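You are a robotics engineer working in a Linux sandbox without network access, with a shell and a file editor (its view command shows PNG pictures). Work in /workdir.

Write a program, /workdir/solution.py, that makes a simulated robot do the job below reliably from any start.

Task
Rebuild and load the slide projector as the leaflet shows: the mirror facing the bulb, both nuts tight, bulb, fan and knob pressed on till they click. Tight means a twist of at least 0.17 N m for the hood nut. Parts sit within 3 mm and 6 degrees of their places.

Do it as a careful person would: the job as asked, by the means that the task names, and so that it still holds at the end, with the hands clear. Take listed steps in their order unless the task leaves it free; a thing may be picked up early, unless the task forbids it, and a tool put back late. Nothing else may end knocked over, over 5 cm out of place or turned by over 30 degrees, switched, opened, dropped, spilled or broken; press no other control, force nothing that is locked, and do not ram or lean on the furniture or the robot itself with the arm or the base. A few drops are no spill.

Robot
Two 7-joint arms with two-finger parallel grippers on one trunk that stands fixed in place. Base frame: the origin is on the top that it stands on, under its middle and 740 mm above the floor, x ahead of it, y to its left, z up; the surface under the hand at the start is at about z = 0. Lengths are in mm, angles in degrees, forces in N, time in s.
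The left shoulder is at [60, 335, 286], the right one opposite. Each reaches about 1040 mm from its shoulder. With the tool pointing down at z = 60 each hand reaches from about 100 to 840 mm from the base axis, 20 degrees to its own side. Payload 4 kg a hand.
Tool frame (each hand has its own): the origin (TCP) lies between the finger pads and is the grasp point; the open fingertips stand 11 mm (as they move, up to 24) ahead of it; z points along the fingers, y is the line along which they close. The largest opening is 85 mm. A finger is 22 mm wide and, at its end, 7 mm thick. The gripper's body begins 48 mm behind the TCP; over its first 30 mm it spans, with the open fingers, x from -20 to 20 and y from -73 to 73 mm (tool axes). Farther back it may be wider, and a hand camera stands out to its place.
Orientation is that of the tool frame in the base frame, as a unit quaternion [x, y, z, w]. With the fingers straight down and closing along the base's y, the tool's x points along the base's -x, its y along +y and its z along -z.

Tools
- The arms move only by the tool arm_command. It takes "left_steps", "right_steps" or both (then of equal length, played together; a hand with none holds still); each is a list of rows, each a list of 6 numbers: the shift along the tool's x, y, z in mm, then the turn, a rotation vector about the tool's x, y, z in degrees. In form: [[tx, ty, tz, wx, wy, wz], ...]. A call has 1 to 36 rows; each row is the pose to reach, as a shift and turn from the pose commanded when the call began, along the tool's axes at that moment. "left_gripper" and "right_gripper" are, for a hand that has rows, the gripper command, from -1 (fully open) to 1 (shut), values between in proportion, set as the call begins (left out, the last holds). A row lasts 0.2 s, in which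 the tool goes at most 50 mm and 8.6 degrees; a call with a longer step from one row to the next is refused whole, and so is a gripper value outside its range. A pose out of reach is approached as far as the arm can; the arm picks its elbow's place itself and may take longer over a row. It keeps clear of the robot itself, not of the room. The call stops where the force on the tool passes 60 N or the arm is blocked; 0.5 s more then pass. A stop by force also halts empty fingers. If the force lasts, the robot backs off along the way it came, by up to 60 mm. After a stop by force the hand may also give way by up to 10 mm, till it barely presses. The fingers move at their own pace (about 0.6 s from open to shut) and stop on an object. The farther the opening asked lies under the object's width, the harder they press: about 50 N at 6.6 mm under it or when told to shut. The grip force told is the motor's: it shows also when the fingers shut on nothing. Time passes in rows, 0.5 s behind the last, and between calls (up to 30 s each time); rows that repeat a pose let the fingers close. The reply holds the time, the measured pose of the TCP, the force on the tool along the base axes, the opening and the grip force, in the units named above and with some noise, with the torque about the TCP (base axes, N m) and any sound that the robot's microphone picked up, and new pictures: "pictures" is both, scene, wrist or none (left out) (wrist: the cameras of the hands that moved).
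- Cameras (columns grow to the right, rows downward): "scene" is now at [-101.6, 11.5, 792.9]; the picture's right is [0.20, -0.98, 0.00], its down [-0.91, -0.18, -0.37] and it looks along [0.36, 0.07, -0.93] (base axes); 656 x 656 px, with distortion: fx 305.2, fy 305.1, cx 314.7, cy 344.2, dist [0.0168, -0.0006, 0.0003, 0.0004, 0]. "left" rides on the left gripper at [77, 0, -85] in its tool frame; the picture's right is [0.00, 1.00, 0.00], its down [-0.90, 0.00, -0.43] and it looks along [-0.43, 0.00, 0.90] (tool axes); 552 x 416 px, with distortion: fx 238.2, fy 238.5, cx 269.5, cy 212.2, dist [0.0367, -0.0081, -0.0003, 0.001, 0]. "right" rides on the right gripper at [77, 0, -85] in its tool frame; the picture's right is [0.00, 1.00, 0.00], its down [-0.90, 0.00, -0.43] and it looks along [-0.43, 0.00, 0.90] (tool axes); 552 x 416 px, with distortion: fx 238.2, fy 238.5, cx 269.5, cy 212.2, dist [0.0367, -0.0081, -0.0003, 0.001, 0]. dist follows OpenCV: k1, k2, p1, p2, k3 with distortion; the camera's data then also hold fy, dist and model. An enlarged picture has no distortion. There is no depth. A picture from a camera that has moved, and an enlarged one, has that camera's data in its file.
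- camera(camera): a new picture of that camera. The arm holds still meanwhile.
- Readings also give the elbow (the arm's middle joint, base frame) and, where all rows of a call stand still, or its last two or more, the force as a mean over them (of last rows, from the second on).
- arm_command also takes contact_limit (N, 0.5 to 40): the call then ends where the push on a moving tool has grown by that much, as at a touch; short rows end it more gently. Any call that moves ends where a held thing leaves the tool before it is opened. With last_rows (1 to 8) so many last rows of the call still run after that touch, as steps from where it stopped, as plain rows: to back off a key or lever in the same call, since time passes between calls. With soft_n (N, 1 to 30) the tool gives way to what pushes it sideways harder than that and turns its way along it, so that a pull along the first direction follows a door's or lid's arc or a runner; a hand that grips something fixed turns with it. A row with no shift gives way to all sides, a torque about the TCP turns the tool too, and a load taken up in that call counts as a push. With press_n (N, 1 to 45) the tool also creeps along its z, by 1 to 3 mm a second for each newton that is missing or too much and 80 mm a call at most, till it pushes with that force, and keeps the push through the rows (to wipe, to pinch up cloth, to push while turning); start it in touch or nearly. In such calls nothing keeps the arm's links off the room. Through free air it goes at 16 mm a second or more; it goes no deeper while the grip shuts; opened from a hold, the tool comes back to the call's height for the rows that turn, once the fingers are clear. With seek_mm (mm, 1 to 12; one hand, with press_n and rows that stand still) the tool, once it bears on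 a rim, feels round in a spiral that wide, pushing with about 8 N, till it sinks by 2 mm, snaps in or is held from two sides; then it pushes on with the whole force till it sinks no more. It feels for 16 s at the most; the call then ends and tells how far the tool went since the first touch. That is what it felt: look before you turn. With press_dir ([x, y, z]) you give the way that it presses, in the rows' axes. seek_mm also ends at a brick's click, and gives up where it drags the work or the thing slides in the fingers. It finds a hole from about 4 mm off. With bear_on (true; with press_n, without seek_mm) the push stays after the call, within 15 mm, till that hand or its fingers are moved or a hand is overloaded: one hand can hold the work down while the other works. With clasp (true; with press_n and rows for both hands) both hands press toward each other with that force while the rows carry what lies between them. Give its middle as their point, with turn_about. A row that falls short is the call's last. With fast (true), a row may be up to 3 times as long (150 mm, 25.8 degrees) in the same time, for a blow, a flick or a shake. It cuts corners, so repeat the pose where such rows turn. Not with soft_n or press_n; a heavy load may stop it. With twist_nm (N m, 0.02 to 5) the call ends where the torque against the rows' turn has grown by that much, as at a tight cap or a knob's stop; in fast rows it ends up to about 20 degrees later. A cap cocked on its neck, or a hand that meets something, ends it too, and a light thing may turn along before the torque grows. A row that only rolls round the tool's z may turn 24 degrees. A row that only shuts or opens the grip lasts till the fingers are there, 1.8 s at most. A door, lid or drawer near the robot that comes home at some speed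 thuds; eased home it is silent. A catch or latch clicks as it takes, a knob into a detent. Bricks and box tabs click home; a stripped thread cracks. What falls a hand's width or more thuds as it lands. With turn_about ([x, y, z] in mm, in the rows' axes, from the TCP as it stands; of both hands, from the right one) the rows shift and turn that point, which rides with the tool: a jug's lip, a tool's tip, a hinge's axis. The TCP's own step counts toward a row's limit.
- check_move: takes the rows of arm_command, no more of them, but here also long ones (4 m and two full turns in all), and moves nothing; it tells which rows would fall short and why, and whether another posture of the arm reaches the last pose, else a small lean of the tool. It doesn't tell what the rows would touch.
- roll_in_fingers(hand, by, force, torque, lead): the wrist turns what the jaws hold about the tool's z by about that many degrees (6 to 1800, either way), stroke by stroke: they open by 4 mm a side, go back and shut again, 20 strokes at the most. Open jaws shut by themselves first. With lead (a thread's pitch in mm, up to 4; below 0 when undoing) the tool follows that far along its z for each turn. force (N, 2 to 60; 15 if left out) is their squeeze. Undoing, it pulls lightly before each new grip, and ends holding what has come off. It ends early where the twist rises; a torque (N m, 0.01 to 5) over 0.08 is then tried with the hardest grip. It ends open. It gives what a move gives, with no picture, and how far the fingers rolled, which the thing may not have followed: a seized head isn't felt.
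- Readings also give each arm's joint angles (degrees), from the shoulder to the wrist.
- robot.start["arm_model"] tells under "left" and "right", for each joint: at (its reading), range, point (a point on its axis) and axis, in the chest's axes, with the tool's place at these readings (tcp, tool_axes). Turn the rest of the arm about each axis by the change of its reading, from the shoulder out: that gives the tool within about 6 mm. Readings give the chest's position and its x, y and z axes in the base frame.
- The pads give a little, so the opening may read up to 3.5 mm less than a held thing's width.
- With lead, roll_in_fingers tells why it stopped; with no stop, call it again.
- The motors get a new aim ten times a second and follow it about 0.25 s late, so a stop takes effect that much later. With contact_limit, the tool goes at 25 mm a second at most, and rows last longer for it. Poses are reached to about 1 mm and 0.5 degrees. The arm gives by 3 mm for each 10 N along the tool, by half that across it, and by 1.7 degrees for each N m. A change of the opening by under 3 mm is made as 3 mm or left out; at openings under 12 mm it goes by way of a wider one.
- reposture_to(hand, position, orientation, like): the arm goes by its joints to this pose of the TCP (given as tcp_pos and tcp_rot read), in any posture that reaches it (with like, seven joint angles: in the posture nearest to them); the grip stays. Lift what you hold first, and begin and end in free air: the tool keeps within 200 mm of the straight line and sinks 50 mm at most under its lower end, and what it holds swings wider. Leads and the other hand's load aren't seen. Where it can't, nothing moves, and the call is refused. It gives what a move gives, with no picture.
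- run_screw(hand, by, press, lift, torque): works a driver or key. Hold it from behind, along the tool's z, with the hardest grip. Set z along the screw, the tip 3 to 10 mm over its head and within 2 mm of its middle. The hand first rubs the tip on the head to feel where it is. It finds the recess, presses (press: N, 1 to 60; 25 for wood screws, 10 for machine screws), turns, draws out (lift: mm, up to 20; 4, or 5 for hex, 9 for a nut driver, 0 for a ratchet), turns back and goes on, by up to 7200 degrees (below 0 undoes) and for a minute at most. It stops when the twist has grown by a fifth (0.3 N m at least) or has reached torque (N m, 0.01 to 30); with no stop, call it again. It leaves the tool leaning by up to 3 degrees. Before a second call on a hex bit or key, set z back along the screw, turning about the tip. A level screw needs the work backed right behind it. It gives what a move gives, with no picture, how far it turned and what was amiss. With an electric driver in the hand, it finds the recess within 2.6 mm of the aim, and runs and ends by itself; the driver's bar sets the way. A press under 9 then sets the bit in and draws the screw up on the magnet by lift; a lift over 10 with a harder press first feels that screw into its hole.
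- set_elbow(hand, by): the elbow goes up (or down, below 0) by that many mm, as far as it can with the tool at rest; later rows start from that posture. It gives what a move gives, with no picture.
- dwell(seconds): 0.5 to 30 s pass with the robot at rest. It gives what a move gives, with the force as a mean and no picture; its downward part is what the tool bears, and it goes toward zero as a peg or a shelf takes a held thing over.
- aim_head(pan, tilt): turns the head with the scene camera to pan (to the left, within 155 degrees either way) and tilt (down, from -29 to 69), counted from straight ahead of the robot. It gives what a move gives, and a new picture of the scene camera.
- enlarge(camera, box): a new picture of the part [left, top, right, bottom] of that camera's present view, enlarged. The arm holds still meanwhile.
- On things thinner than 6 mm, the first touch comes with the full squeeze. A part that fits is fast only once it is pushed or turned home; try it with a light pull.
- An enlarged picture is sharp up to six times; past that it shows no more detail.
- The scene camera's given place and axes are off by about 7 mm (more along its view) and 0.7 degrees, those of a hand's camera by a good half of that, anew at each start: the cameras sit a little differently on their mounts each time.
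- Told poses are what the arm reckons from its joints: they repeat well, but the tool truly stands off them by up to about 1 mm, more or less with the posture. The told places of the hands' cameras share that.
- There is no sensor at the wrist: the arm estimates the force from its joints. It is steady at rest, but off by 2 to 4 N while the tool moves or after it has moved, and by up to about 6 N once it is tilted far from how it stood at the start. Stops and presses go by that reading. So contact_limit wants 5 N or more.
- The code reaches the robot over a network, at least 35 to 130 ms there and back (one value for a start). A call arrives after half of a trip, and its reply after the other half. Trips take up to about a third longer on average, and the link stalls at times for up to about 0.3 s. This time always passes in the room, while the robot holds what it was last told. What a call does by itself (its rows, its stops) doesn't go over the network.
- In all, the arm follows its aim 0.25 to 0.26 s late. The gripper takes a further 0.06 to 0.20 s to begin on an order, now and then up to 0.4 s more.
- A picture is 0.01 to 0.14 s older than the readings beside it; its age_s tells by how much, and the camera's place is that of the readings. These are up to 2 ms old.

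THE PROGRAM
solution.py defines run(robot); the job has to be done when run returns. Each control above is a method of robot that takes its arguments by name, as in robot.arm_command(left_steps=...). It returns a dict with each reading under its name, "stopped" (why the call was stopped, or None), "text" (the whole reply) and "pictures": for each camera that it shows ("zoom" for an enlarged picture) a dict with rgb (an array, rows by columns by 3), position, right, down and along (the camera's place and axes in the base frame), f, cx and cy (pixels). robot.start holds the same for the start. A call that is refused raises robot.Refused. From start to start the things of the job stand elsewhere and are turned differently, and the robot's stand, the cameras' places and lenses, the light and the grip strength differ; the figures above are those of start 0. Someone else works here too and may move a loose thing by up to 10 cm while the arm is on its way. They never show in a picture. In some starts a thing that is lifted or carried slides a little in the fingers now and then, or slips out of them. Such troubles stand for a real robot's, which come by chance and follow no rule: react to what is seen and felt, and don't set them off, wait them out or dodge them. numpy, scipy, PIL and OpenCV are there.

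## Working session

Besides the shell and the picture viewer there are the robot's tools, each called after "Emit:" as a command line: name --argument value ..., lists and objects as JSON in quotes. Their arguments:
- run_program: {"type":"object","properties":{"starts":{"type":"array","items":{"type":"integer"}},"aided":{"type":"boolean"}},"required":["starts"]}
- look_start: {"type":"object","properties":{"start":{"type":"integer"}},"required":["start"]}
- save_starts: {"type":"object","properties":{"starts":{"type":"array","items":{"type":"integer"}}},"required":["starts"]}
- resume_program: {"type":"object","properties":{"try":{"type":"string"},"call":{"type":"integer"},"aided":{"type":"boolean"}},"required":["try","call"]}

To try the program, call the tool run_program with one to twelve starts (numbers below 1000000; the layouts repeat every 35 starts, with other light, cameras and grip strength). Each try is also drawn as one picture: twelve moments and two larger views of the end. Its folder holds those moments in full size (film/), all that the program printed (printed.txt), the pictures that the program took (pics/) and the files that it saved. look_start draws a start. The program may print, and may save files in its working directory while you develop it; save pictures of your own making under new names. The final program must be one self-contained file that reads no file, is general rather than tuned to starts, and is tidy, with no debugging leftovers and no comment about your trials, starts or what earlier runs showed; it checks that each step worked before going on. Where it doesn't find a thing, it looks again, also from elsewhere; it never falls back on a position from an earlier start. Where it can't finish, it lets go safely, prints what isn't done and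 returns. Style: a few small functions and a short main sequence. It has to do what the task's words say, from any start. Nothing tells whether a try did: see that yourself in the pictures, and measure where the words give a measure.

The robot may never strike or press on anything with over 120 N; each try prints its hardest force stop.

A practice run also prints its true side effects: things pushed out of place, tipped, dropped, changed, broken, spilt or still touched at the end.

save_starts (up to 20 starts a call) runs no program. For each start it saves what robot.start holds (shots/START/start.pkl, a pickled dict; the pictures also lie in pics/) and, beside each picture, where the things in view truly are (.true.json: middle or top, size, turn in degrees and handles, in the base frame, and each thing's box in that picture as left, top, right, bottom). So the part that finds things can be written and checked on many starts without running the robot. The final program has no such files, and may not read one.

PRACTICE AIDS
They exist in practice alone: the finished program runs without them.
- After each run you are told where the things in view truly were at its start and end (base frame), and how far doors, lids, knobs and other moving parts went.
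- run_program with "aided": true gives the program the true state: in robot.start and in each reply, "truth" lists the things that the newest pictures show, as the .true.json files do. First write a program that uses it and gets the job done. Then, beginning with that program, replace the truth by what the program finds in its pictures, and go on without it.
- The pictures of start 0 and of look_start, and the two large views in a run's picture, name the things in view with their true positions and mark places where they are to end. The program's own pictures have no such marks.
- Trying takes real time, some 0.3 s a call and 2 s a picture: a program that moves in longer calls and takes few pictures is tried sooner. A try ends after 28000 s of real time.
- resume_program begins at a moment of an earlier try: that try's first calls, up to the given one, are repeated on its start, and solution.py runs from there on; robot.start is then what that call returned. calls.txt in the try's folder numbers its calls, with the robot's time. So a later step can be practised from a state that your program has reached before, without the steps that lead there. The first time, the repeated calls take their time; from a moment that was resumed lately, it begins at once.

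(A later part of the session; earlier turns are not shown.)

Emit:
run_program --starts '[0,6,7,8,9,37,38,40,45,46]' --aided true

```text
start 0: the program ran to its end; ended at 670 s after 278 calls; force stops 0; side effects: none; picture: runs/021_start0/film.png
truly, at the start (base frame, mm): projector body middle [278.0, 72.0, 58.0], turned -139.0 degrees; red-framed mirror middle [224.0, 361.0, 29.0], turned -91.0 degrees; condenser lens middle [226.0, 433.0, 29.0], turned -91.0 degrees; green heat filter middle [225.0, 397.0, 29.0], turned -91.0 degrees; condenser lens middle [223.0, 325.0, 29.0], turned -91.0 degrees; lamp hood middle [395.0, 474.0, 40.0], turned 7.0 degrees; projection lens middle [423.0, -306.0, 23.0], turned 2.0 degrees; slide magazine middle [374.0, -205.0, 13.0], turned -84.0 degrees; white photo slide middle [258.0, -244.0, 31.0], turned -77.0 degrees; blue photo slide middle [236.0, -151.0, 31.0], turned -77.0 degrees; yellow photo slide middle [272.0, -307.0, 31.0], turned -77.0 degrees; green photo slide middle [243.0, -182.0, 31.0], turned -77.0 degrees; red photo slide middle [265.0, -275.0, 31.0], turned -77.0 degrees; orange photo slide middle [251.0, -213.0, 31.0], turned -77.0 degrees; projector bulb middle [537.0, 347.0, 9.0], turned 8.0 degrees; focus knob middle [45.0, -104.0, 9.0], turned 165.0 degrees
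truly, at the end (base frame, mm): projector body middle [277.0, 72.0, 58.0], turned -139.0 degrees; red-framed mirror middle [361.0, 93.0, 63.0], turned -139.0 degrees; condenser lens middle [319.0, 55.0, 63.0], turned -138.0 degrees; green heat filter middle [301.0, 40.0, 63.0], turned -139.0 degrees; condenser lens middle [283.0, 23.0, 63.0], turned -139.0 degrees; lamp hood middle [435.0, 340.0, 40.0], turned -42.0 degrees; projection lens middle [423.0, -306.0, 23.0], turned 2.0 degrees; slide magazine middle [375.0, -112.0, 13.0], turned -85.0 degrees; white photo slide middle [258.0, -244.0, 31.0], turned -77.0 degrees; blue photo slide middle [236.0, -151.0, 31.0], turned -77.0 degrees; yellow photo slide middle [272.0, -307.0, 31.0], turned -77.0 degrees; green photo slide middle [243.0, -182.0, 31.0], turned -77.0 degrees; red photo slide middle [265.0, -275.0, 31.0], turned -77.0 degrees; orange photo slide middle [251.0, -213.0, 31.0], turned -77.0 degrees; projector bulb middle [340.0, 74.0, 63.0], turned -53.0 degrees; orange fan middle [390.0, 118.0, 60.0], turned -180.0 degrees

start 6: the program ran to its end; ended at 1848 s after 630 calls; force stops 0; side effects: none; picture: runs/021_start6/film.png
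truly, at the start (base frame, mm): projector body middle [312.0, -32.0, 58.0], turned -90.0 degrees; red-framed mirror middle [158.0, 136.0, 29.0], turned -73.0 degrees; condenser lens middle [136.0, 205.0, 29.0], turned -73.0 degrees; green heat filter middle [147.0, 171.0, 29.0], turned -73.0 degrees; condenser lens middle [169.0, 102.0, 29.0], turned -73.0 degrees; lamp hood middle [529.0, 316.0, 40.0], turned -162.0 degrees; projection lens middle [245.0, -517.0, 23.0], turned -177.0 degrees; slide magazine middle [431.0, -556.0, 13.0], turned -133.0 degrees; white photo slide middle [275.0, -356.0, 31.0], turned -109.0 degrees; blue photo slide middle [306.0, -266.0, 31.0], turned -109.0 degrees; yellow photo slide middle [254.0, -417.0, 31.0], turned -109.0 degrees; green photo slide middle [296.0, -296.0, 31.0], turned -109.0 degrees; red photo slide middle [264.0, -386.0, 31.0], turned -109.0 degrees; orange photo slide middle [285.0, -326.0, 31.0], turned -109.0 degrees; projector bulb middle [457.0, 80.0, 9.0], turned 132.0 degrees; orange fan middle [315.0, 376.0, 16.0], turned 67.0 degrees
truly, at the end (base frame, mm): projector body middle [309.0, -29.0, 58.0], turned -90.0 degrees; condenser lens middle [349.0, -57.0, 63.0], turned -90.0 degrees; green heat filter middle [349.0, -33.0, 63.0], turned -91.0 degrees; lamp hood middle [349.0, 24.0, 80.0], turned -90.0 degrees; projection lens middle [349.0, -131.0, 64.0], turned -90.0 degrees; slide magazine middle [253.0, 7.0, 53.0], turned -90.0 degrees; white photo slide middle [253.0, 52.0, 69.0], turned -90.0 degrees; blue photo slide middle [253.0, 34.0, 69.0], turned -90.0 degrees; yellow photo slide middle [252.0, 16.0, 69.0], turned 89.0 degrees; green photo slide middle [252.0, -2.0, 69.0], turned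 -91.0 degrees; red photo slide middle [252.0, -20.0, 69.0], turned -91.0 degrees; orange photo slide middle [252.0, -38.0, 69.0], turned -91.0 degrees; projector bulb middle [349.0, 18.0, 63.0], turned 7.0 degrees; orange fan middle [350.0, 85.0, 60.0], turned -90.0 degrees; focus knob middle [254.0, -129.0, 53.0], turned -86.0 degrees; hood nut middle [384.0, 104.0, 109.0], turned 67.0 degrees

start 7: the program ran to its end; ended at 645 s after 252 calls; force stops 0; side effects: sp cond0 is still touched; picture: runs/021_start7/film.png
truly, at the start (base frame, mm): projector body middle [287.0, 187.0, 58.0], turned -88.0 degrees; red-framed mirror middle [317.0, 486.0, 29.0], turned -75.0 degrees; condenser lens middle [299.0, 555.0, 29.0], turned -75.0 degrees; green heat filter middle [308.0, 520.0, 29.0], turned -75.0 degrees; condenser lens middle [327.0, 451.0, 29.0], turned -75.0 degrees; lamp hood middle [546.0, 523.0, 40.0], turned -1.0 degrees; projection lens middle [427.0, -194.0, 23.0], turned -78.0 degrees; slide magazine middle [328.0, -88.0, 13.0], turned -86.0 degrees; white photo slide middle [206.0, -127.0, 31.0], turned -96.0 degrees; blue photo slide middle [216.0, -31.0, 31.0], turned -96.0 degrees; yellow photo slide middle [199.0, -191.0, 31.0], turned -96.0 degrees; green photo slide middle [212.0, -63.0, 31.0], turned -96.0 degrees; red photo slide middle [202.0, -159.0, 31.0], turned -96.0 degrees; orange photo slide middle [209.0, -95.0, 31.0], turned -96.0 degrees; orange fan middle [469.0, 417.0, 16.0], turned -111.0 degrees; focus knob middle [402.0, -286.0, 9.0], turned 81.0 degrees
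truly, at the end (base frame, mm): projector body middle [287.0, 187.0, 58.0], turned -88.0 degrees; red-framed mirror middle [325.0, 265.0, 63.0], turned 92.0 degrees; condenser lens middle [331.0, 160.0, 89.0], turned -87.0 degrees; green heat filter middle [321.0, 168.0, 62.0], turned 175.0 degrees; condenser lens middle [327.0, 209.0, 63.0], turned 92.0 degrees; lamp hood middle [546.0, 523.0, 40.0], turned -1.0 degrees; projection lens middle [427.0, -194.0, 23.0], turned -78.0 degrees; slide magazine middle [328.0, -88.0, 13.0], turned -86.0 degrees; white photo slide middle [206.0, -127.0, 31.0], turned -96.0 degrees; blue photo slide middle [216.0, -31.0, 31.0], turned -96.0 degrees; yellow photo slide middle [199.0, -191.0, 31.0], turned -96.0 degrees; green photo slide middle [212.0, -63.0, 31.0], turned -96.0 degrees; red photo slide middle [202.0, -159.0, 31.0], turned -96.0 degrees; orange photo slide middle [209.0, -95.0, 31.0], turned -96.0 degrees; projector bulb middle [300.0, 244.0, 49.0], turned -56.0 degrees; orange fan middle [322.0, 304.0, 60.0], turned -178.0 degrees

start 8: the program ran to its end; ended at 688 s after 286 calls; force stops 0; side effects: sp nut1 is still touched; picture: runs/021_start8/film.png
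truly, at the start (base frame, mm): projector body middle [377.0, 167.0, 58.0], turned -86.0 degrees; red-framed mirror middle [186.0, 365.0, 29.0], turned -71.0 degrees; green heat filter middle [174.0, 399.0, 29.0], turned -71.0 degrees; condenser lens middle [198.0, 331.0, 29.0], turned -71.0 degrees; lamp hood middle [540.0, 469.0, 40.0], turned -78.0 degrees; projection lens middle [474.0, -240.0, 23.0], turned 136.0 degrees; slide magazine middle [347.0, -79.0, 13.0], turned -108.0 degrees; white photo slide middle [164.0, -129.0, 31.0], turned -115.0 degrees; blue photo slide middle [205.0, -43.0, 31.0], turned -115.0 degrees; yellow photo slide middle [136.0, -187.0, 31.0], turned -115.0 degrees; green photo slide middle [191.0, -72.0, 31.0], turned -115.0 degrees; red photo slide middle [150.0, -158.0, 31.0], turned -115.0 degrees; orange photo slide middle [178.0, -100.0, 31.0], turned -115.0 degrees; orange fan middle [317.0, 485.0, 16.0], turned -5.0 degrees; focus knob middle [115.0, 164.0, 9.0], turned -143.0 degrees; hood nut middle [343.0, -288.0, 7.0], turned -5.0 degrees
truly, at the end (base frame, mm): projector body middle [380.0, 174.0, 66.0], turned -86.0 degrees; condenser lens middle [163.0, 432.0, 29.0], turned -71.0 degrees; green heat filter middle [421.0, 172.0, 72.0], turned -85.0 degrees; lamp hood middle [417.0, 226.0, 92.0], turned -86.0 degrees; projection lens middle [474.0, -240.0, 23.0], turned 136.0 degrees; slide magazine middle [347.0, -79.0, 13.0], turned -108.0 degrees; white photo slide middle [164.0, -129.0, 31.0], turned -115.0 degrees; blue photo slide middle [205.0, -43.0, 31.0], turned -115.0 degrees; yellow photo slide middle [136.0, -187.0, 31.0], turned -115.0 degrees; green photo slide middle [191.0, -72.0, 31.0], turned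 -115.0 degrees; red photo slide middle [150.0, -158.0, 31.0], turned -115.0 degrees; orange photo slide middle [178.0, -100.0, 31.0], turned -115.0 degrees; orange fan middle [412.0, 291.0, 76.0], turned -41.0 degrees; focus knob middle [115.0, 164.0, 9.0], turned -143.0 degrees; hood nut middle [343.0, -288.0, 7.0], turned -5.0 degrees; hood nut middle [444.0, 309.0, 132.0], turned -46.0 degrees

start 9: the program ran to its end; ended at 732 s after 288 calls; force stops 0; side effects: sp nut0 is still touched; picture: runs/021_start9/film.png
truly, at the start (base frame, mm): projector body middle [320.0, 90.0, 58.0], turned -179.0 degrees; red-framed mirror middle [272.0, 307.0, 29.0], turned -79.0 degrees; condenser lens middle [258.0, 378.0, 29.0], turned -79.0 degrees; green heat filter middle [265.0, 343.0, 29.0], turned -79.0 degrees; condenser lens middle [278.0, 272.0, 29.0], turned -79.0 degrees; lamp hood middle [586.0, 400.0, 40.0], turned 115.0 degrees; projection lens middle [307.0, -362.0, 23.0], turned 166.0 degrees; slide magazine middle [392.0, -267.0, 13.0], turned 89.0 degrees; white photo slide middle [285.0, -183.0, 31.0], turned -88.0 degrees; blue photo slide middle [281.0, -87.0, 31.0], turned -88.0 degrees; yellow photo slide middle [287.0, -247.0, 31.0], turned -88.0 degrees; green photo slide middle [282.0, -119.0, 31.0], turned -88.0 degrees; red photo slide middle [286.0, -215.0, 31.0], turned -88.0 degrees; orange photo slide middle [283.0, -151.0, 31.0], turned -88.0 degrees; projector bulb middle [333.0, 458.0, 9.0], turned 130.0 degrees; orange fan middle [149.0, 332.0, 16.0], turned 62.0 degrees
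truly, at the end (base frame, mm): projector body middle [320.0, 90.0, 58.0], turned -179.0 degrees; red-framed mirror middle [273.0, 300.0, 28.0], turned -79.0 degrees; condenser lens middle [341.0, 50.0, 63.0], turned -179.0 degrees; green heat filter middle [317.0, 50.0, 63.0], turned -180.0 degrees; condenser lens middle [293.0, 50.0, 63.0], turned 1.0 degrees; lamp hood middle [373.0, 51.0, 80.0], turned -179.0 degrees; projection lens middle [307.0, -362.0, 23.0], turned 166.0 degrees; slide magazine middle [392.0, -267.0, 13.0], turned 89.0 degrees; white photo slide middle [285.0, -183.0, 31.0], turned -88.0 degrees; blue photo slide middle [281.0, -87.0, 31.0], turned -88.0 degrees; yellow photo slide middle [287.0, -247.0, 31.0], turned -88.0 degrees; green photo slide middle [282.0, -119.0, 31.0], turned -88.0 degrees; red photo slide middle [286.0, -215.0, 31.0], turned -88.0 degrees; orange photo slide middle [283.0, -151.0, 31.0], turned -88.0 degrees; projector bulb middle [369.0, 51.0, 63.0], turned -91.0 degrees; focus knob middle [379.0, -89.0, 9.0], turned -26.0 degrees

start 37: the program crashed; ended at 201 s after 55 calls; force stops 0; side effects: none; picture: runs/021_start37/film.png
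truly, at the start (base frame, mm): projector body middle [348.0, -25.0, 58.0], turned -95.0 degrees; red-framed mirror middle [160.0, 214.0, 29.0], turned -80.0 degrees; condenser lens middle [148.0, 285.0, 29.0], turned -80.0 degrees; green heat filter middle [154.0, 250.0, 29.0], turned -80.0 degrees; condenser lens middle [166.0, 179.0, 29.0], turned -80.0 degrees; lamp hood middle [452.0, 368.0, 40.0], turned -10.0 degrees; projection lens middle [541.0, -359.0, 23.0], turned -89.0 degrees; slide magazine middle [109.0, -71.0, 13.0], turned -105.0 degrees; white photo slide middle [287.0, -325.0, 31.0], turned -90.0 degrees; blue photo slide middle [288.0, -229.0, 31.0], turned -90.0 degrees; yellow photo slide middle [286.0, -389.0, 31.0], turned -90.0 degrees; green photo slide middle [288.0, -261.0, 31.0], turned -90.0 degrees; red photo slide middle [287.0, -357.0, 31.0], turned -90.0 degrees; orange photo slide middle [287.0, -293.0, 31.0], turned -90.0 degrees; projector bulb middle [460.0, 172.0, 9.0], turned -176.0 degrees; orange fan middle [143.0, 64.0, 16.0], turned 69.0 degrees
truly, at the end (base frame, mm): projector body middle [348.0, -25.0, 58.0], turned -95.0 degrees; red-framed mirror middle [160.0, 214.0, 29.0], turned -80.0 degrees; condenser lens middle [148.0, 285.0, 29.0], turned -80.0 degrees; green heat filter middle [154.0, 250.0, 29.0], turned -80.0 degrees; condenser lens middle [166.0, 179.0, 29.0], turned -80.0 degrees; lamp hood middle [452.0, 368.0, 40.0], turned -10.0 degrees; projection lens middle [541.0, -359.0, 23.0], turned -89.0 degrees; slide magazine middle [109.0, -71.0, 13.0], turned -105.0 degrees; white photo slide middle [287.0, -325.0, 31.0], turned -90.0 degrees; blue photo slide middle [288.0, -229.0, 31.0], turned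 -90.0 degrees; yellow photo slide middle [286.0, -389.0, 31.0], turned -90.0 degrees; green photo slide middle [288.0, -261.0, 31.0], turned -90.0 degrees; red photo slide middle [287.0, -357.0, 31.0], turned -90.0 degrees; orange photo slide middle [287.0, -293.0, 31.0], turned -90.0 degrees; projector bulb middle [460.0, 172.0, 9.0], turned -176.0 degrees; orange fan middle [143.0, 64.0, 16.0], turned 69.0 degrees
Traceback (most recent call last):
  File "solution.py", line 1312, in run
    keep('mirror0', bench.look_round(t.optics[0].pose[:3, 3], 220), before=t.optics[0].pose)
                    ~~~~~~~~~~~~~~~~^^^^^^^^^^^^^^^^^^^^^^^^^^^^^^
  File "solution.py", line 929, in look_round
    self.go(arm, tool, opening=85)
    ~~~~~~~^^^^^^^^^^^^^^^^^^^^^^^
  File "solution.py", line 895, in go
    arm.swing(goal, relief, load, **options)
    ~~~~~~~~~^^^^^^^^^^^^^^^^^^^^^^^^^^^^^^^
  File "solution.py", line 845, in swing
    self.reach(*[at([*T[:2, 3], z], T) for T, z in zip(path, heights)][::2], goal, **options)
    ~~~~~~~~~~^^^^^^^^^^^^^^^^^^^^^^^^^^^^^^^^^^^^^^^^^^^^^^^^^^^^^^^^^^^^^^^^^^^^^^^^^^^^^^^
  File "solution.py", line 823, in reach
    raise Trouble(f'the {self.name} arm did not get there: {reason}')
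<run_path>.Trouble: the right arm did not get there: it fell short

start 38: the program crashed; ended at 137 s after 48 calls; force stops 0; side effects: none; picture: runs/021_start38/film.png
truly, at the start (base frame, mm): projector body middle [230.0, 99.0, 58.0], turned 84.0 degrees; red-framed mirror middle [255.0, 451.0, 29.0], turned -92.0 degrees; condenser lens middle [258.0, 523.0, 29.0], turned -92.0 degrees; green heat filter middle [257.0, 487.0, 29.0], turned -92.0 degrees; condenser lens middle [254.0, 415.0, 29.0], turned -92.0 degrees; lamp hood middle [538.0, 520.0, 40.0], turned 56.0 degrees; projection lens middle [444.0, -38.0, 23.0], turned 1.0 degrees; slide magazine middle [353.0, -156.0, 13.0], turned -105.0 degrees; white photo slide middle [187.0, -192.0, 31.0], turned -75.0 degrees; blue photo slide middle [163.0, -99.0, 31.0], turned -75.0 degrees; yellow photo slide middle [204.0, -254.0, 31.0], turned -75.0 degrees; green photo slide middle [171.0, -130.0, 31.0], turned -75.0 degrees; red photo slide middle [195.0, -223.0, 31.0], turned -75.0 degrees; orange photo slide middle [179.0, -161.0, 31.0], turned -75.0 degrees; projector bulb middle [456.0, 213.0, 9.0], turned -75.0 degrees; orange fan middle [285.0, 319.0, 16.0], turned -43.0 degrees
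truly, at the end (base frame, mm): projector body middle [230.0, 99.0, 58.0], turned 84.0 degrees; red-framed mirror middle [255.0, 451.0, 29.0], turned -92.0 degrees; condenser lens middle [258.0, 523.0, 29.0], turned -92.0 degrees; green heat filter middle [257.0, 487.0, 29.0], turned -92.0 degrees; condenser lens middle [254.0, 415.0, 29.0], turned -92.0 degrees; lamp hood middle [538.0, 520.0, 40.0], turned 56.0 degrees; projection lens middle [444.0, -38.0, 23.0], turned 1.0 degrees; slide magazine middle [353.0, -156.0, 13.0], turned -105.0 degrees; white photo slide middle [187.0, -192.0, 31.0], turned -75.0 degrees; blue photo slide middle [163.0, -99.0, 31.0], turned -75.0 degrees; yellow photo slide middle [204.0, -254.0, 31.0], turned -75.0 degrees; green photo slide middle [171.0, -130.0, 31.0], turned -75.0 degrees; red photo slide middle [195.0, -223.0, 31.0], turned -75.0 degrees; orange photo slide middle [179.0, -161.0, 31.0], turned -75.0 degrees; projector bulb middle [456.0, 213.0, 9.0], turned -75.0 degrees; orange fan middle [285.0, 319.0, 16.0], turned -43.0 degrees
Traceback (most recent call last):
  File "solution.py", line 1311, in run
    bench.get_ready(); checkpoint(bench, 'ready')
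    ~~~~~~~~~~~~~~~^^
  File "solution.py", line 961, in get_ready
    raise Trouble('not found: ' + ', '.join(thing.name for thing in missing))
<run_path>.Trouble: not found: rear nut

start 40: the program ran to its end; ended at 884 s after 242 calls; force stops 0; side effects: none; picture: runs/021_start40/film.png
truly, at the start (base frame, mm): projector body middle [248.0, 57.0, 58.0], turned 176.0 degrees; red-framed mirror middle [248.0, 377.0, 29.0], turned -112.0 degrees; condenser lens middle [275.0, 444.0, 29.0], turned -112.0 degrees; green heat filter middle [262.0, 410.0, 29.0], turned -112.0 degrees; condenser lens middle [235.0, 343.0, 29.0], turned -112.0 degrees; lamp hood middle [595.0, 387.0, 40.0], turned 36.0 degrees; projection lens middle [409.0, -401.0, 23.0], turned -73.0 degrees; slide magazine middle [272.0, -150.0, 13.0], turned -115.0 degrees; white photo slide middle [154.0, -222.0, 31.0], turned -83.0 degrees; blue photo slide middle [143.0, -127.0, 31.0], turned -83.0 degrees; yellow photo slide middle [162.0, -286.0, 31.0], turned -83.0 degrees; green photo slide middle [147.0, -159.0, 31.0], turned -83.0 degrees; red photo slide middle [158.0, -254.0, 31.0], turned -83.0 degrees; orange photo slide middle [150.0, -190.0, 31.0], turned -83.0 degrees; projector bulb middle [310.0, 209.0, 9.0], turned -72.0 degrees; orange fan middle [109.0, 244.0, 16.0], turned 54.0 degrees
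truly, at the end (base frame, mm): projector body middle [248.0, 57.0, 58.0], turned 176.0 degrees; condenser lens middle [279.0, 121.0, 47.0], turned -102.0 degrees; lamp hood middle [595.0, 387.0, 40.0], turned 36.0 degrees; projection lens middle [398.0, -412.0, 23.0], turned -75.0 degrees; slide magazine middle [273.0, -150.0, 13.0], turned -115.0 degrees; white photo slide middle [219.0, -108.0, 2.0], turned -113.0 degrees; blue photo slide middle [146.0, -126.0, 37.0], turned -83.0 degrees; yellow photo slide middle [162.0, -285.0, 31.0], turned -83.0 degrees; green photo slide middle [147.0, -156.0, 31.0], turned -83.0 degrees; red photo slide middle [158.0, -253.0, 31.0], turned -83.0 degrees; orange photo slide middle [151.0, -189.0, 31.0], turned -83.0 degrees; orange fan middle [108.0, 245.0, 16.0], turned 52.0 degrees; focus knob middle [243.0, 116.0, 56.0], turned -172.0 degrees; hood nut middle [379.0, -266.0, 7.0], turned -35.0 degrees; hood nut middle [441.0, -301.0, 7.0], turned 23.0 degrees; slide rack middle [153.0, -205.0, 10.0], turned -83.0 degrees

start 45: the program ran to its end; ended at 1165 s after 311 calls; force stops 0; side effects: none; picture: runs/021_start45/film.png
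truly, at the start (base frame, mm): projector body middle [330.0, 70.0, 58.0], turned -90.0 degrees; red-framed mirror middle [257.0, 397.0, 29.0], turned -122.0 degrees; condenser lens middle [295.0, 458.0, 29.0], turned -122.0 degrees; green heat filter middle [276.0, 427.0, 29.0], turned -122.0 degrees; condenser lens middle [238.0, 366.0, 29.0], turned -122.0 degrees; lamp hood middle [495.0, 377.0, 40.0], turned -103.0 degrees; projection lens middle [355.0, -261.0, 24.0], turned -133.0 degrees; slide magazine middle [204.0, -404.0, 13.0], turned 173.0 degrees; white photo slide middle [136.0, -148.0, 31.0], turned -57.0 degrees; blue photo slide middle [84.0, -68.0, 31.0], turned -57.0 degrees; yellow photo slide middle [170.0, -202.0, 31.0], turned -57.0 degrees; green photo slide middle [101.0, -95.0, 31.0], turned -57.0 degrees; red photo slide middle [153.0, -175.0, 31.0], turned -57.0 degrees; orange photo slide middle [118.0, -121.0, 31.0], turned -57.0 degrees; projector bulb middle [131.0, 14.0, 9.0], turned 167.0 degrees; orange fan middle [471.0, 186.0, 16.0], turned 58.0 degrees
truly, at the end (base frame, mm): projector body middle [330.0, 70.0, 58.0], turned -90.0 degrees; red-framed mirror middle [335.0, 271.0, 12.0], turned 18.0 degrees; condenser lens middle [390.0, 328.0, 5.0], turned -20.0 degrees; green heat filter middle [396.0, 254.0, 3.0], turned -38.0 degrees; condenser lens middle [309.0, 250.0, 9.0], turned -165.0 degrees; lamp hood middle [490.0, 350.0, 40.0], turned -98.0 degrees; projection lens middle [276.0, -229.0, 23.0], turned 84.0 degrees; slide magazine middle [202.0, -406.0, 13.0], turned 165.0 degrees; white photo slide middle [245.0, 12.0, 42.0], turned -172.0 degrees; blue photo slide middle [78.0, -71.0, 39.0], turned -58.0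 degrees; yellow photo slide middle [276.0, 90.0, 42.0], turned 5.0 degrees; green photo slide middle [315.0, 80.0, 54.0], turned 0.0 degrees; red photo slide middle [153.0, -175.0, 31.0], turned -57.0 degrees; orange photo slide middle [118.0, -121.0, 31.0], turned -57.0 degrees; projector bulb middle [140.0, 16.0, 9.0], turned 168.0 degrees; orange fan middle [448.0, 149.0, 15.0], turned 177.0 degrees

start 46: the program ran to its end; ended at 1169 s after 304 calls; force stops 0; side effects: sp lamp broken; picture: runs/021_start46/film.png
truly, at the start (base frame, mm): projector body middle [249.0, 85.0, 58.0], turned -7.0 degrees; red-framed mirror middle [246.0, 384.0, 29.0], turned -93.0 degrees; condenser lens middle [249.0, 456.0, 29.0], turned -93.0 degrees; green heat filter middle [248.0, 420.0, 29.0], turned -93.0 degrees; condenser lens middle [244.0, 348.0, 29.0], turned -93.0 degrees; lamp hood middle [550.0, 369.0, 40.0], turned -154.0 degrees; projection lens middle [465.0, 40.0, 23.0], turned 103.0 degrees; slide magazine middle [500.0, -282.0, 13.0], turned 84.0 degrees; white photo slide middle [327.0, -296.0, 31.0], turned -73.0 degrees; blue photo slide middle [299.0, -204.0, 31.0], turned -73.0 degrees; yellow photo slide middle [345.0, -357.0, 31.0], turned -73.0 degrees; green photo slide middle [308.0, -235.0, 31.0], turned -73.0 degrees; red photo slide middle [336.0, -327.0, 31.0], turned -73.0 degrees; orange photo slide middle [317.0, -265.0, 31.0], turned -73.0 degrees; projector bulb middle [291.0, 255.0, 9.0], turned 171.0 degrees; orange fan middle [378.0, 439.0, 16.0], turned 87.0 degrees
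truly, at the end (base frame, mm): projector body middle [249.0, 85.0, 58.0], turned -7.0 degrees; red-framed mirror middle [231.0, 289.0, 3.0], turned -21.0 degrees; condenser lens middle [264.0, 441.0, 43.0], turned -99.0 degrees; green heat filter middle [265.0, 396.0, 43.0], turned -84.0 degrees; condenser lens middle [244.0, 348.0, 29.0], turned -94.0 degrees; lamp hood middle [545.0, 366.0, 40.0], turned -155.0 degrees; projection lens middle [449.0, 49.0, 23.0], turned 99.0 degrees; slide magazine middle [504.0, -282.0, 13.0], turned 83.0 degrees; white photo slide middle [253.0, -69.0, 25.0], turned -22.0 degrees; blue photo slide middle [299.0, -204.0, 31.0], turned -73.0 degrees; yellow photo slide middle [222.0, -138.0, 2.0], turned -53.0 degrees; green photo slide middle [309.0, -234.0, 31.0], turned -73.0 degrees; red photo slide middle [337.0, -326.0, 31.0], turned -72.0 degrees; orange photo slide middle [318.0, -265.0, 31.0], turned -73.0 degrees; projector bulb middle [-9270.0, 2533.0, -60740.0], turned 125.0 degrees; orange fan middle [209.0, 158.0, 66.0], turned 5.0 degrees
```

```bash
cd /workdir; for s in 0 6 7 8 9; do echo == $s; grep -h '^seek\|Trouble:\|Error\|Refused' runs/021_start$s/log.txt | sed 's/  */ /g; s/^seek //; s/<run_path>.//' | sed -E 's/\[[^]]*\] ([0-9.]+) \[[^]]*\]/\1s/' | cut -c1-150 | head -${N:-48}; done | head -150
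```

```text
== 0
fan (2.8, 0) 10.94 1.90 5.30s stopped in row 2 (left hand): it sank and bears again, or is held from two sides; the commanded pose is now the measured
fan (0, 2.2) 11.36 1.74 5.00s stopped in row 2 (left hand): it sank and bears again, or is held from two sides; the commanded pose is now the measured
fan (-1.2, -1.2) 11.43 1.87 3.90s stopped in row 2 (left hand): it sank and bears again, or is held from two sides; the commanded pose is now the meas
fan (0, 0) 2.12 2.12 0.00s stopped in row 10 (left hand): the force on the tool changed by as much as was asked; the commanded pose now lies on the ro
bulb (2.8, 0) 6.07 -0.76 3.70s stopped in row 2 (left hand): it sank and bears again, or is held from two sides; the commanded pose is now the measure
bulb (0, 2.2) 5.79 -0.85 5.30s stopped in row 2 (left hand): it sank and bears again, or is held from two sides; the commanded pose is now the measure
bulb (-1.2, -1.2) 5.61 -1.11 4.50s stopped in row 2 (left hand): it sank and bears again, or is held from two sides; the commanded pose is now the mea
bulb (0, 0) -0.73 -0.73 0.00s stopped in row 9 (left hand): the force on the tool changed by as much as was asked; the commanded pose now lies on the 
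mirror (2.8, 0) 18.86 -1.43 18.60s None 
mirror (0, 2.2) 18.88 -1.12 5.60s stopped in row 2 (right hand): it sank and bears again, or is held from two sides; the commanded pose is now the mea
mirror (-1.2, -1.2) 18.56 -1.20 6.80s stopped in row 2 (right hand): it sank and bears again, or is held from two sides; the commanded pose is now the
mirror (0, 0) -1.81 -1.81 0.00s stopped in row 15 (right hand): the force on the tool changed by as much as was asked; the commanded pose now lies on 
rear condenser (2.8, 0) 18.43 0.49 9.20s stopped in row 2 (left hand): it sank and bears again, or is held from two sides; the commanded pose is now t
rear condenser (0, 2.2) 18.03 -0.39 2.90s stopped in row 2 (left hand): it sank and bears again, or is held from two sides; the commanded pose is now 
rear condenser (-1.2, -1.2) 19.39 -0.30 5.20s stopped in row 2 (left hand): it sank and bears again, or is held from two sides; the commanded pose is 
rear condenser (0, 0) -0.18 -0.18 0.00s stopped in row 15 (left hand): the force on the tool changed by as much as was asked; the commanded pose now l
heat filter (2.8, 0) 20.59 0.57 6.40s stopped in row 2 (left hand): it sank and bears again, or is held from two sides; the commanded pose is now the 
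heat filter (0, 2.2) 20.65 1.18 7.40s stopped in row 2 (left hand): it sank and bears again, or is held from two sides; the commanded pose is now the 
heat filter (-1.2, -1.2) 18.42 -0.91 7.00s stopped in row 2 (left hand): it sank and bears again, or is held from two sides; the commanded pose is now
heat filter (0, 0) 19.01 -0.16 6.60s stopped in row 2 (left hand): it sank and bears again, or is held from two sides; the commanded pose is now the m
front condenser (0, 0) -0.27 -0.27 0.00s stopped in row 15 (left hand): the force on the tool changed by as much as was asked; the commanded pose now 
Trouble: it slipped out of the fingers
== 6
fan (2.8, 0) 10.46 1.36 4.90s stopped in row 2 (left hand): it sank and bears again, or is held from two sides; the commanded pose is now the measured
fan (0, 2.2) 10.40 0.47 7.50s stopped in row 2 (left hand): it sank and bears again, or is held from two sides; the commanded pose is now the measured
fan (-1.2, -1.2) 10.78 0.97 6.30s stopped in row 2 (left hand): it sank and bears again, or is held from two sides; the commanded pose is now the meas
fan (0, 0) 0.95 0.95 0.00s stopped in row 11 (left hand): the force on the tool changed by as much as was asked; the commanded pose now lies on the ro
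bulb (2.8, 0) 0.84 0.84 0.00s stopped in row 9 (left hand): the force on the tool changed by as much as was asked; the commanded pose now lies on the 
bulb (0, 2.2) 7.17 0.60 5.00s stopped in row 2 (left hand): it sank and bears again, or is held from two sides; the commanded pose is now the measured
bulb (-1.2, -1.2) 6.74 0.67 8.20s stopped in row 2 (left hand): it sank and bears again, or is held from two sides; the commanded pose is now the meas
bulb (0, 0) 6.37 0.85 5.00s stopped in row 2 (left hand): it sank and bears again, or is held from two sides; the commanded pose is now the measured o
mirror (2.8, 0) 17.29 -1.77 18.40s None 
mirror (0, 2.2) 18.29 -1.57 5.00s stopped in row 2 (left hand): it sank and bears again, or is held from two sides; the commanded pose is now the meas
mirror (-1.2, -1.2) 18.58 -1.55 4.80s stopped in row 2 (left hand): it sank and bears again, or is held from two sides; the commanded pose is now the 
mirror (0, 0) -1.19 -1.19 0.00s stopped in row 15 (left hand): the force on the tool changed by as much as was asked; the commanded pose now lies on t
rear condenser (2.8, 0) -1.50 -1.50 0.00s stopped in row 16 (right hand): the force on the tool changed by as much as was asked; the commanded pose no
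rear condenser (0, 2.2) 18.66 -1.63 8.10s stopped in row 2 (right hand): it sank and bears again, or is held from two sides; the commanded pose is now
rear condenser (-1.2, -1.2) 17.51 -2.48 6.50s stopped in row 2 (right hand): it sank and bears again, or is held from two sides; the commanded pose is
rear condenser (0, 0) 14.60 -3.16 19.50s None 
heat filter (2.8, 0) 19.47 16.95 17.40s None 
heat filter (0, 2.2) 10.55 -0.56 3.30s stopped in row 2 (right hand): it sank and bears again, or is held from two sides; the commanded pose is now th
heat filter (-1.2, -1.2) 19.30 -0.20 4.90s stopped in row 2 (right hand): it sank and bears again, or is held from two sides; the commanded pose is no
heat filter (0, 0) 10.81 -0.19 3.30s stopped in row 2 (right hand): it sank and bears again, or is held from two sides; the commanded pose is now the 
front condenser (0, 0) -0.91 -0.91 0.00s stopped in row 16 (right hand): the force on the tool changed by as much as was asked; the commanded pose now
hood (2.8, 0) 1.11 1.11 0.00s stopped in row 13 (left hand): the force on the tool changed by as much as was asked; the commanded pose now lies on the
hood (0, 2.2) 16.95 -0.35 18.60s None 
hood (-1.2, -1.2) 17.09 0.58 6.20s stopped in row 2 (left hand): it sank and bears again, or is held from two sides; the commanded pose is now the mea
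hood (0, 0) 17.22 -0.08 18.40s None 
rear nut (2.8, 0) 7.06 -0.94 7.10s stopped in row 2 (left hand): it sank and bears again, or is held from two sides; the commanded pose is now the mea
rear nut (0, 2.2) -1.23 -1.23 0.00s stopped in row 10 (left hand): the force on the tool changed by as much as was asked; the commanded pose now lies 
rear nut (-1.2, -1.2) 4.49 -1.50 5.20s stopped in row 2 (left hand): it sank and bears again, or is held from two sides; the commanded pose is now the
rear nut (0, 0) 4.27 -1.33 4.20s stopped in row 2 (left hand): it sank and bears again, or is held from two sides; the commanded pose is now the measu
front nut (2.8, 0) 6.62 -0.18 3.70s stopped in row 2 (left hand): it sank and bears again, or is held from two sides; the commanded pose is now the me
front nut (0, 2.2) 6.93 -0.17 5.60s stopped in row 2 (left hand): it sank and bears again, or is held from two sides; the commanded pose is now the me
front nut (-1.2, -1.2) 6.07 -1.12 4.70s stopped in row 2 (left hand): it sank and bears again, or is held from two sides; the commanded pose is now th
front nut (0, 0) -0.61 -0.61 0.00s stopped in row 8 (left hand): the force on the tool changed by as much as was asked; the commanded pose now lies on
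knob (2.8, 0) 10.93 1.54 6.60s stopped in row 2 (right hand): it sank and bears again, or is held from two sides; the commanded pose is now the measur
knob (0, 2.2) 11.08 1.55 6.00s stopped in row 2 (right hand): it sank and bears again, or is held from two sides; the commanded pose is now the measur
knob (-1.2, -1.2) 11.10 1.65 5.00s stopped in row 2 (right hand): it sank and bears again, or is held from two sides; the commanded pose is now the me
knob (0, 0) 1.81 1.81 0.00s stopped in row 10 (right hand): the force on the tool changed by as much as was asked; the commanded pose now lies on the 
lens (2.8, 0) 44.14 -0.10 7.40s stopped in row 2 (right hand): it sank and bears again, or is held from two sides; the commanded pose is now the measu
lens (0, 2.2) 25.39 -2.03 19.10s None 
lens (-1.2, -1.2) 0.04 0.04 0.00s stopped in row 27 (right hand): the force on the tool changed by as much as was asked; the commanded pose now lies o
lens (0, 0) 0.07 0.07 0.00s stopped in row 28 (right hand): the force on the tool changed by as much as was asked; the commanded pose now lies on the 
magazine (2.8, 0) 2.80 -0.16 11.40s stopped in row 2 (right hand): it sank and bears again, or is held from two sides; the commanded pose is now the m
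magazine (0, 2.2) 5.26 -0.08 3.10s stopped in row 2 (right hand): it sank and bears again, or is held from two sides; the commanded pose is now the me
magazine (-1.2, -1.2) 4.39 -1.23 17.20s None 
magazine (0, 0) 3.56 1.58 17.00s None 
white slide (2.8, 0) 28.36 21.38 4.70s stopped in row 2 (right hand): it sank and bears again, or is held from two sides; the commanded pose is now th
white slide (0, 2.2) 21.51 -0.37 4.90s stopped in row 2 (right hand): it sank and bears again, or is held from two sides; the commanded pose is now th
white slide (-1.2, -1.2) -0.28 -0.28 0.00s stopped in row 17 (right hand): the force on the tool changed by as much as was asked; the commanded pose n
== 7
fan (2.8, 0) 10.62 0.81 4.00s stopped in row 2 (left hand): it sank and bears again, or is held from two sides; the commanded pose is now the measured
fan (0, 2.2) 10.64 1.63 6.70s stopped in row 2 (left hand): it sank and bears again, or is held from two sides; the commanded pose is now the measured
fan (-1.2, -1.2) 10.09 0.29 5.30s stopped in row 2 (left hand): it sank and bears again, or is held from two sides; the commanded pose is now the meas
fan (0, 0) 9.05 0.65 2.50s stopped in row 2 (left hand): it sank and bears again, or is held from two sides; the commanded pose is now the measured on
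bulb (2.8, 0) -5.68 -5.68 0.00s None 
bulb (0, 2.2) -6.15 -6.15 0.00s None 
bulb (-1.2, -1.2) 7.33 -20.07 7.50s stopped in row 2 (left hand): it sank and bears again, or is held from two sides; the commanded pose is now the me
bulb (0, 0) -3.93 -3.93 0.00s stopped in row 10 (left hand): the force on the tool changed by as much as was asked; the commanded pose now lies on the
mirror (2.8, 0) 14.12 -3.02 18.40s None 
mirror (0, 2.2) 17.82 -2.57 5.60s stopped in row 2 (left hand): it sank and bears again, or is held from two sides; the commanded pose is now the meas
mirror (-1.2, -1.2) 16.44 -3.67 5.50s stopped in row 2 (left hand): it sank and bears again, or is held from two sides; the commanded pose is now the 
mirror (0, 0) 16.49 -3.45 5.50s stopped in row 2 (left hand): it sank and bears again, or is held from two sides; the commanded pose is now the measur
rear condenser (2.8, 0) 19.35 -1.24 5.10s stopped in row 2 (left hand): it sank and bears again, or is held from two sides; the commanded pose is now 
rear condenser (0, 2.2) -0.99 -0.99 0.00s stopped in row 15 (left hand): the force on the tool changed by as much as was asked; the commanded pose now
rear condenser (-1.2, -1.2) 17.92 -2.08 5.90s stopped in row 2 (left hand): it sank and bears again, or is held from two sides; the commanded pose is 
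rear condenser (0, 0) -2.45 -2.45 0.00s stopped in row 16 (left hand): the force on the tool changed by as much as was asked; the commanded pose now l
Trouble: it slipped out of the fingers
front condenser (0, 0) 25.57 24.67 16.90s None 
front condenser (0, 0) 25.78 24.49 17.20s None 
Trouble: the front condenser does not go in
== 8
fan (2.8, 0) 10.69 0.98 4.00s stopped in row 2 (left hand): it sank and bears again, or is held from two sides; the commanded pose is now the measured
fan (0, 2.2) 10.37 0.57 6.70s stopped in row 2 (left hand): it sank and bears again, or is held from two sides; the commanded pose is now the measured
fan (-1.2, -1.2) 10.16 0.46 5.10s stopped in row 2 (left hand): it sank and bears again, or is held from two sides; the commanded pose is now the meas
fan (0, 0) 9.04 0.84 3.20s stopped in row 2 (left hand): it sank and bears again, or is held from two sides; the commanded pose is now the measured on
Trouble: the bulb is not where it was
mirror (2.8, 0) 19.91 -0.05 9.00s stopped in row 2 (left hand): it sank and bears again, or is held from two sides; the commanded pose is now the meas
mirror (0, 2.2) 19.49 -1.00 10.60s stopped in row 2 (left hand): it sank and bears again, or is held from two sides; the commanded pose is now the mea
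mirror (-1.2, -1.2) 18.87 16.78 17.20s None 
mirror (0, 0) -1.05 -1.05 0.00s stopped in row 17 (left hand): the force on the tool changed by as much as was asked; the commanded pose now lies on t
rear condenser (2.8, 0) 19.89 -0.26 4.70s stopped in row 2 (left hand): it sank and bears again, or is held from two sides; the commanded pose is now 
rear condenser (0, 2.2) 19.69 -0.30 5.80s stopped in row 2 (left hand): it sank and bears again, or is held from two sides; the commanded pose is now 
rear condenser (-1.2, -1.2) 19.00 -0.49 5.50s stopped in row 2 (left hand): it sank and bears again, or is held from two sides; the commanded pose is 
rear condenser (0, 0) 16.62 -1.64 10.10s stopped in row 2 (left hand): it sank and bears again, or is held from two sides; the commanded pose is now t
heat filter (2.8, 0) 19.45 7.07 4.80s stopped in row 2 (left hand): it sank and bears again, or is held from two sides; the commanded pose is now the 
heat filter (0, 2.2) 18.92 6.24 9.40s stopped in row 2 (left hand): it sank and bears again, or is held from two sides; the commanded pose is now the 
heat filter (-1.2, -1.2) 18.64 8.19 5.30s stopped in row 2 (left hand): it sank and bears again, or is held from two sides; the commanded pose is now 
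heat filter (0, 0) 17.09 8.09 4.00s stopped in row 2 (left hand): it sank and bears again, or is held from two sides; the commanded pose is now the me
Trouble: it slipped out of the fingers
hood (2.8, 0) -0.76 -0.76 0.00s stopped in row 13 (left hand): the force on the tool changed by as much as was asked; the commanded pose now lies on t
hood (0, 2.2) -0.43 -0.43 0.00s stopped in row 14 (left hand): the force on the tool changed by as much as was asked; the commanded pose now lies on t
hood (-1.2, -1.2) -0.32 -0.32 0.00s stopped in row 13 (left hand): the force on the tool changed by as much as was asked; the commanded pose now lies 
hood (0, 0) -0.54 -0.54 0.00s stopped in row 13 (left hand): the force on the tool changed by as much as was asked; the commanded pose now lies on the
rear nut (2.8, 0) 6.52 -0.87 4.10s stopped in row 2 (left hand): it sank and bears again, or is held from two sides; the commanded pose is now the mea
rear nut (0, 2.2) 6.38 -0.71 4.80s stopped in row 2 (left hand): it sank and bears again, or is held from two sides; the commanded pose is now the mea
rear nut (-1.2, -1.2) 0.21 0.21 0.00s None 
Trouble: the left arm did not get there: stopped in row 4 (left hand): the force on the tool changed by as much as was asked; the commanded pose now l
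== 9
fan (2.8, 0) 11.06 0.95 4.90s stopped in row 2 (left hand): it sank and bears again, or is held from two sides; the commanded pose is now the measured
fan (0, 2.2) 11.13 1.10 5.20s stopped in row 2 (left hand): it sank and bears again, or is held from two sides; the commanded pose is now the measured
fan (-1.2, -1.2) 10.80 1.27 4.50s stopped in row 2 (left hand): it sank and bears again, or is held from two sides; the commanded pose is now the meas
fan (0, 0) 1.75 1.75 0.00s stopped in row 10 (left hand): the force on the tool changed by as much as was asked; the commanded pose now lies on the ro
bulb (2.8, 0) 5.86 -0.15 2.60s stopped in row 2 (right hand): it sank and bears again, or is held from two sides; the commanded pose is now the measur
bulb (0, 2.2) 6.26 -0.69 5.30s stopped in row 2 (right hand): it sank and bears again, or is held from two sides; the commanded pose is now the measur
bulb (-1.2, -1.2) 6.11 -0.64 4.50s stopped in row 2 (right hand): it sank and bears again, or is held from two sides; the commanded pose is now the me
bulb (0, 0) -0.37 -0.37 0.00s stopped in row 9 (right hand): the force on the tool changed by as much as was asked; the commanded pose now lies on the
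Trouble: the right arm did not get there: it fell short
rear condenser (2.8, 0) 11.58 -0.63 18.00s None 
rear condenser (0, 2.2) 19.35 -1.23 6.60s stopped in row 2 (left hand): it sank and bears again, or is held from two sides; the commanded pose is now 
rear condenser (-1.2, -1.2) 18.73 -0.95 5.50s stopped in row 2 (left hand): it sank and bears again, or is held from two sides; the commanded pose is 
rear condenser (0, 0) 18.10 -1.28 5.80s stopped in row 2 (left hand): it sank and bears again, or is held from two sides; the commanded pose is now th
heat filter (2.8, 0) 19.85 16.88 17.20s None 
heat filter (0, 2.2) 19.18 -0.43 6.20s stopped in row 2 (left hand): it sank and bears again, or is held from two sides; the commanded pose is now the
heat filter (-1.2, -1.2) 19.48 -0.31 7.20s stopped in row 2 (left hand): it sank and bears again, or is held from two sides; the commanded pose is now
heat filter (0, 0) 10.23 -0.65 3.40s stopped in row 2 (left hand): it sank and bears again, or is held from two sides; the commanded pose is now the m
front condenser (0, 0) -0.62 -0.62 0.00s stopped in row 16 (right hand): the force on the tool changed by as much as was asked; the commanded pose now
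hood (2.8, 0) 15.64 0.04 2.90s stopped in row 2 (left hand): it sank and bears again, or is held from two sides; the commanded pose is now the measure
hood (0, 2.2) 12.14 -0.73 7.20s stopped in row 2 (left hand): it sank and bears again, or is held from two sides; the commanded pose is now the measur
hood (-1.2, -1.2) 0.01 0.01 0.00s stopped in row 13 (left hand): the force on the tool changed by as much as was asked; the commanded pose now lies on
hood (0, 0) -0.13 -0.13 0.00s stopped in row 13 (left hand): the force on the tool changed by as much as was asked; the commanded pose now lies on the
Trouble: the right arm did not get there: it fell short
```

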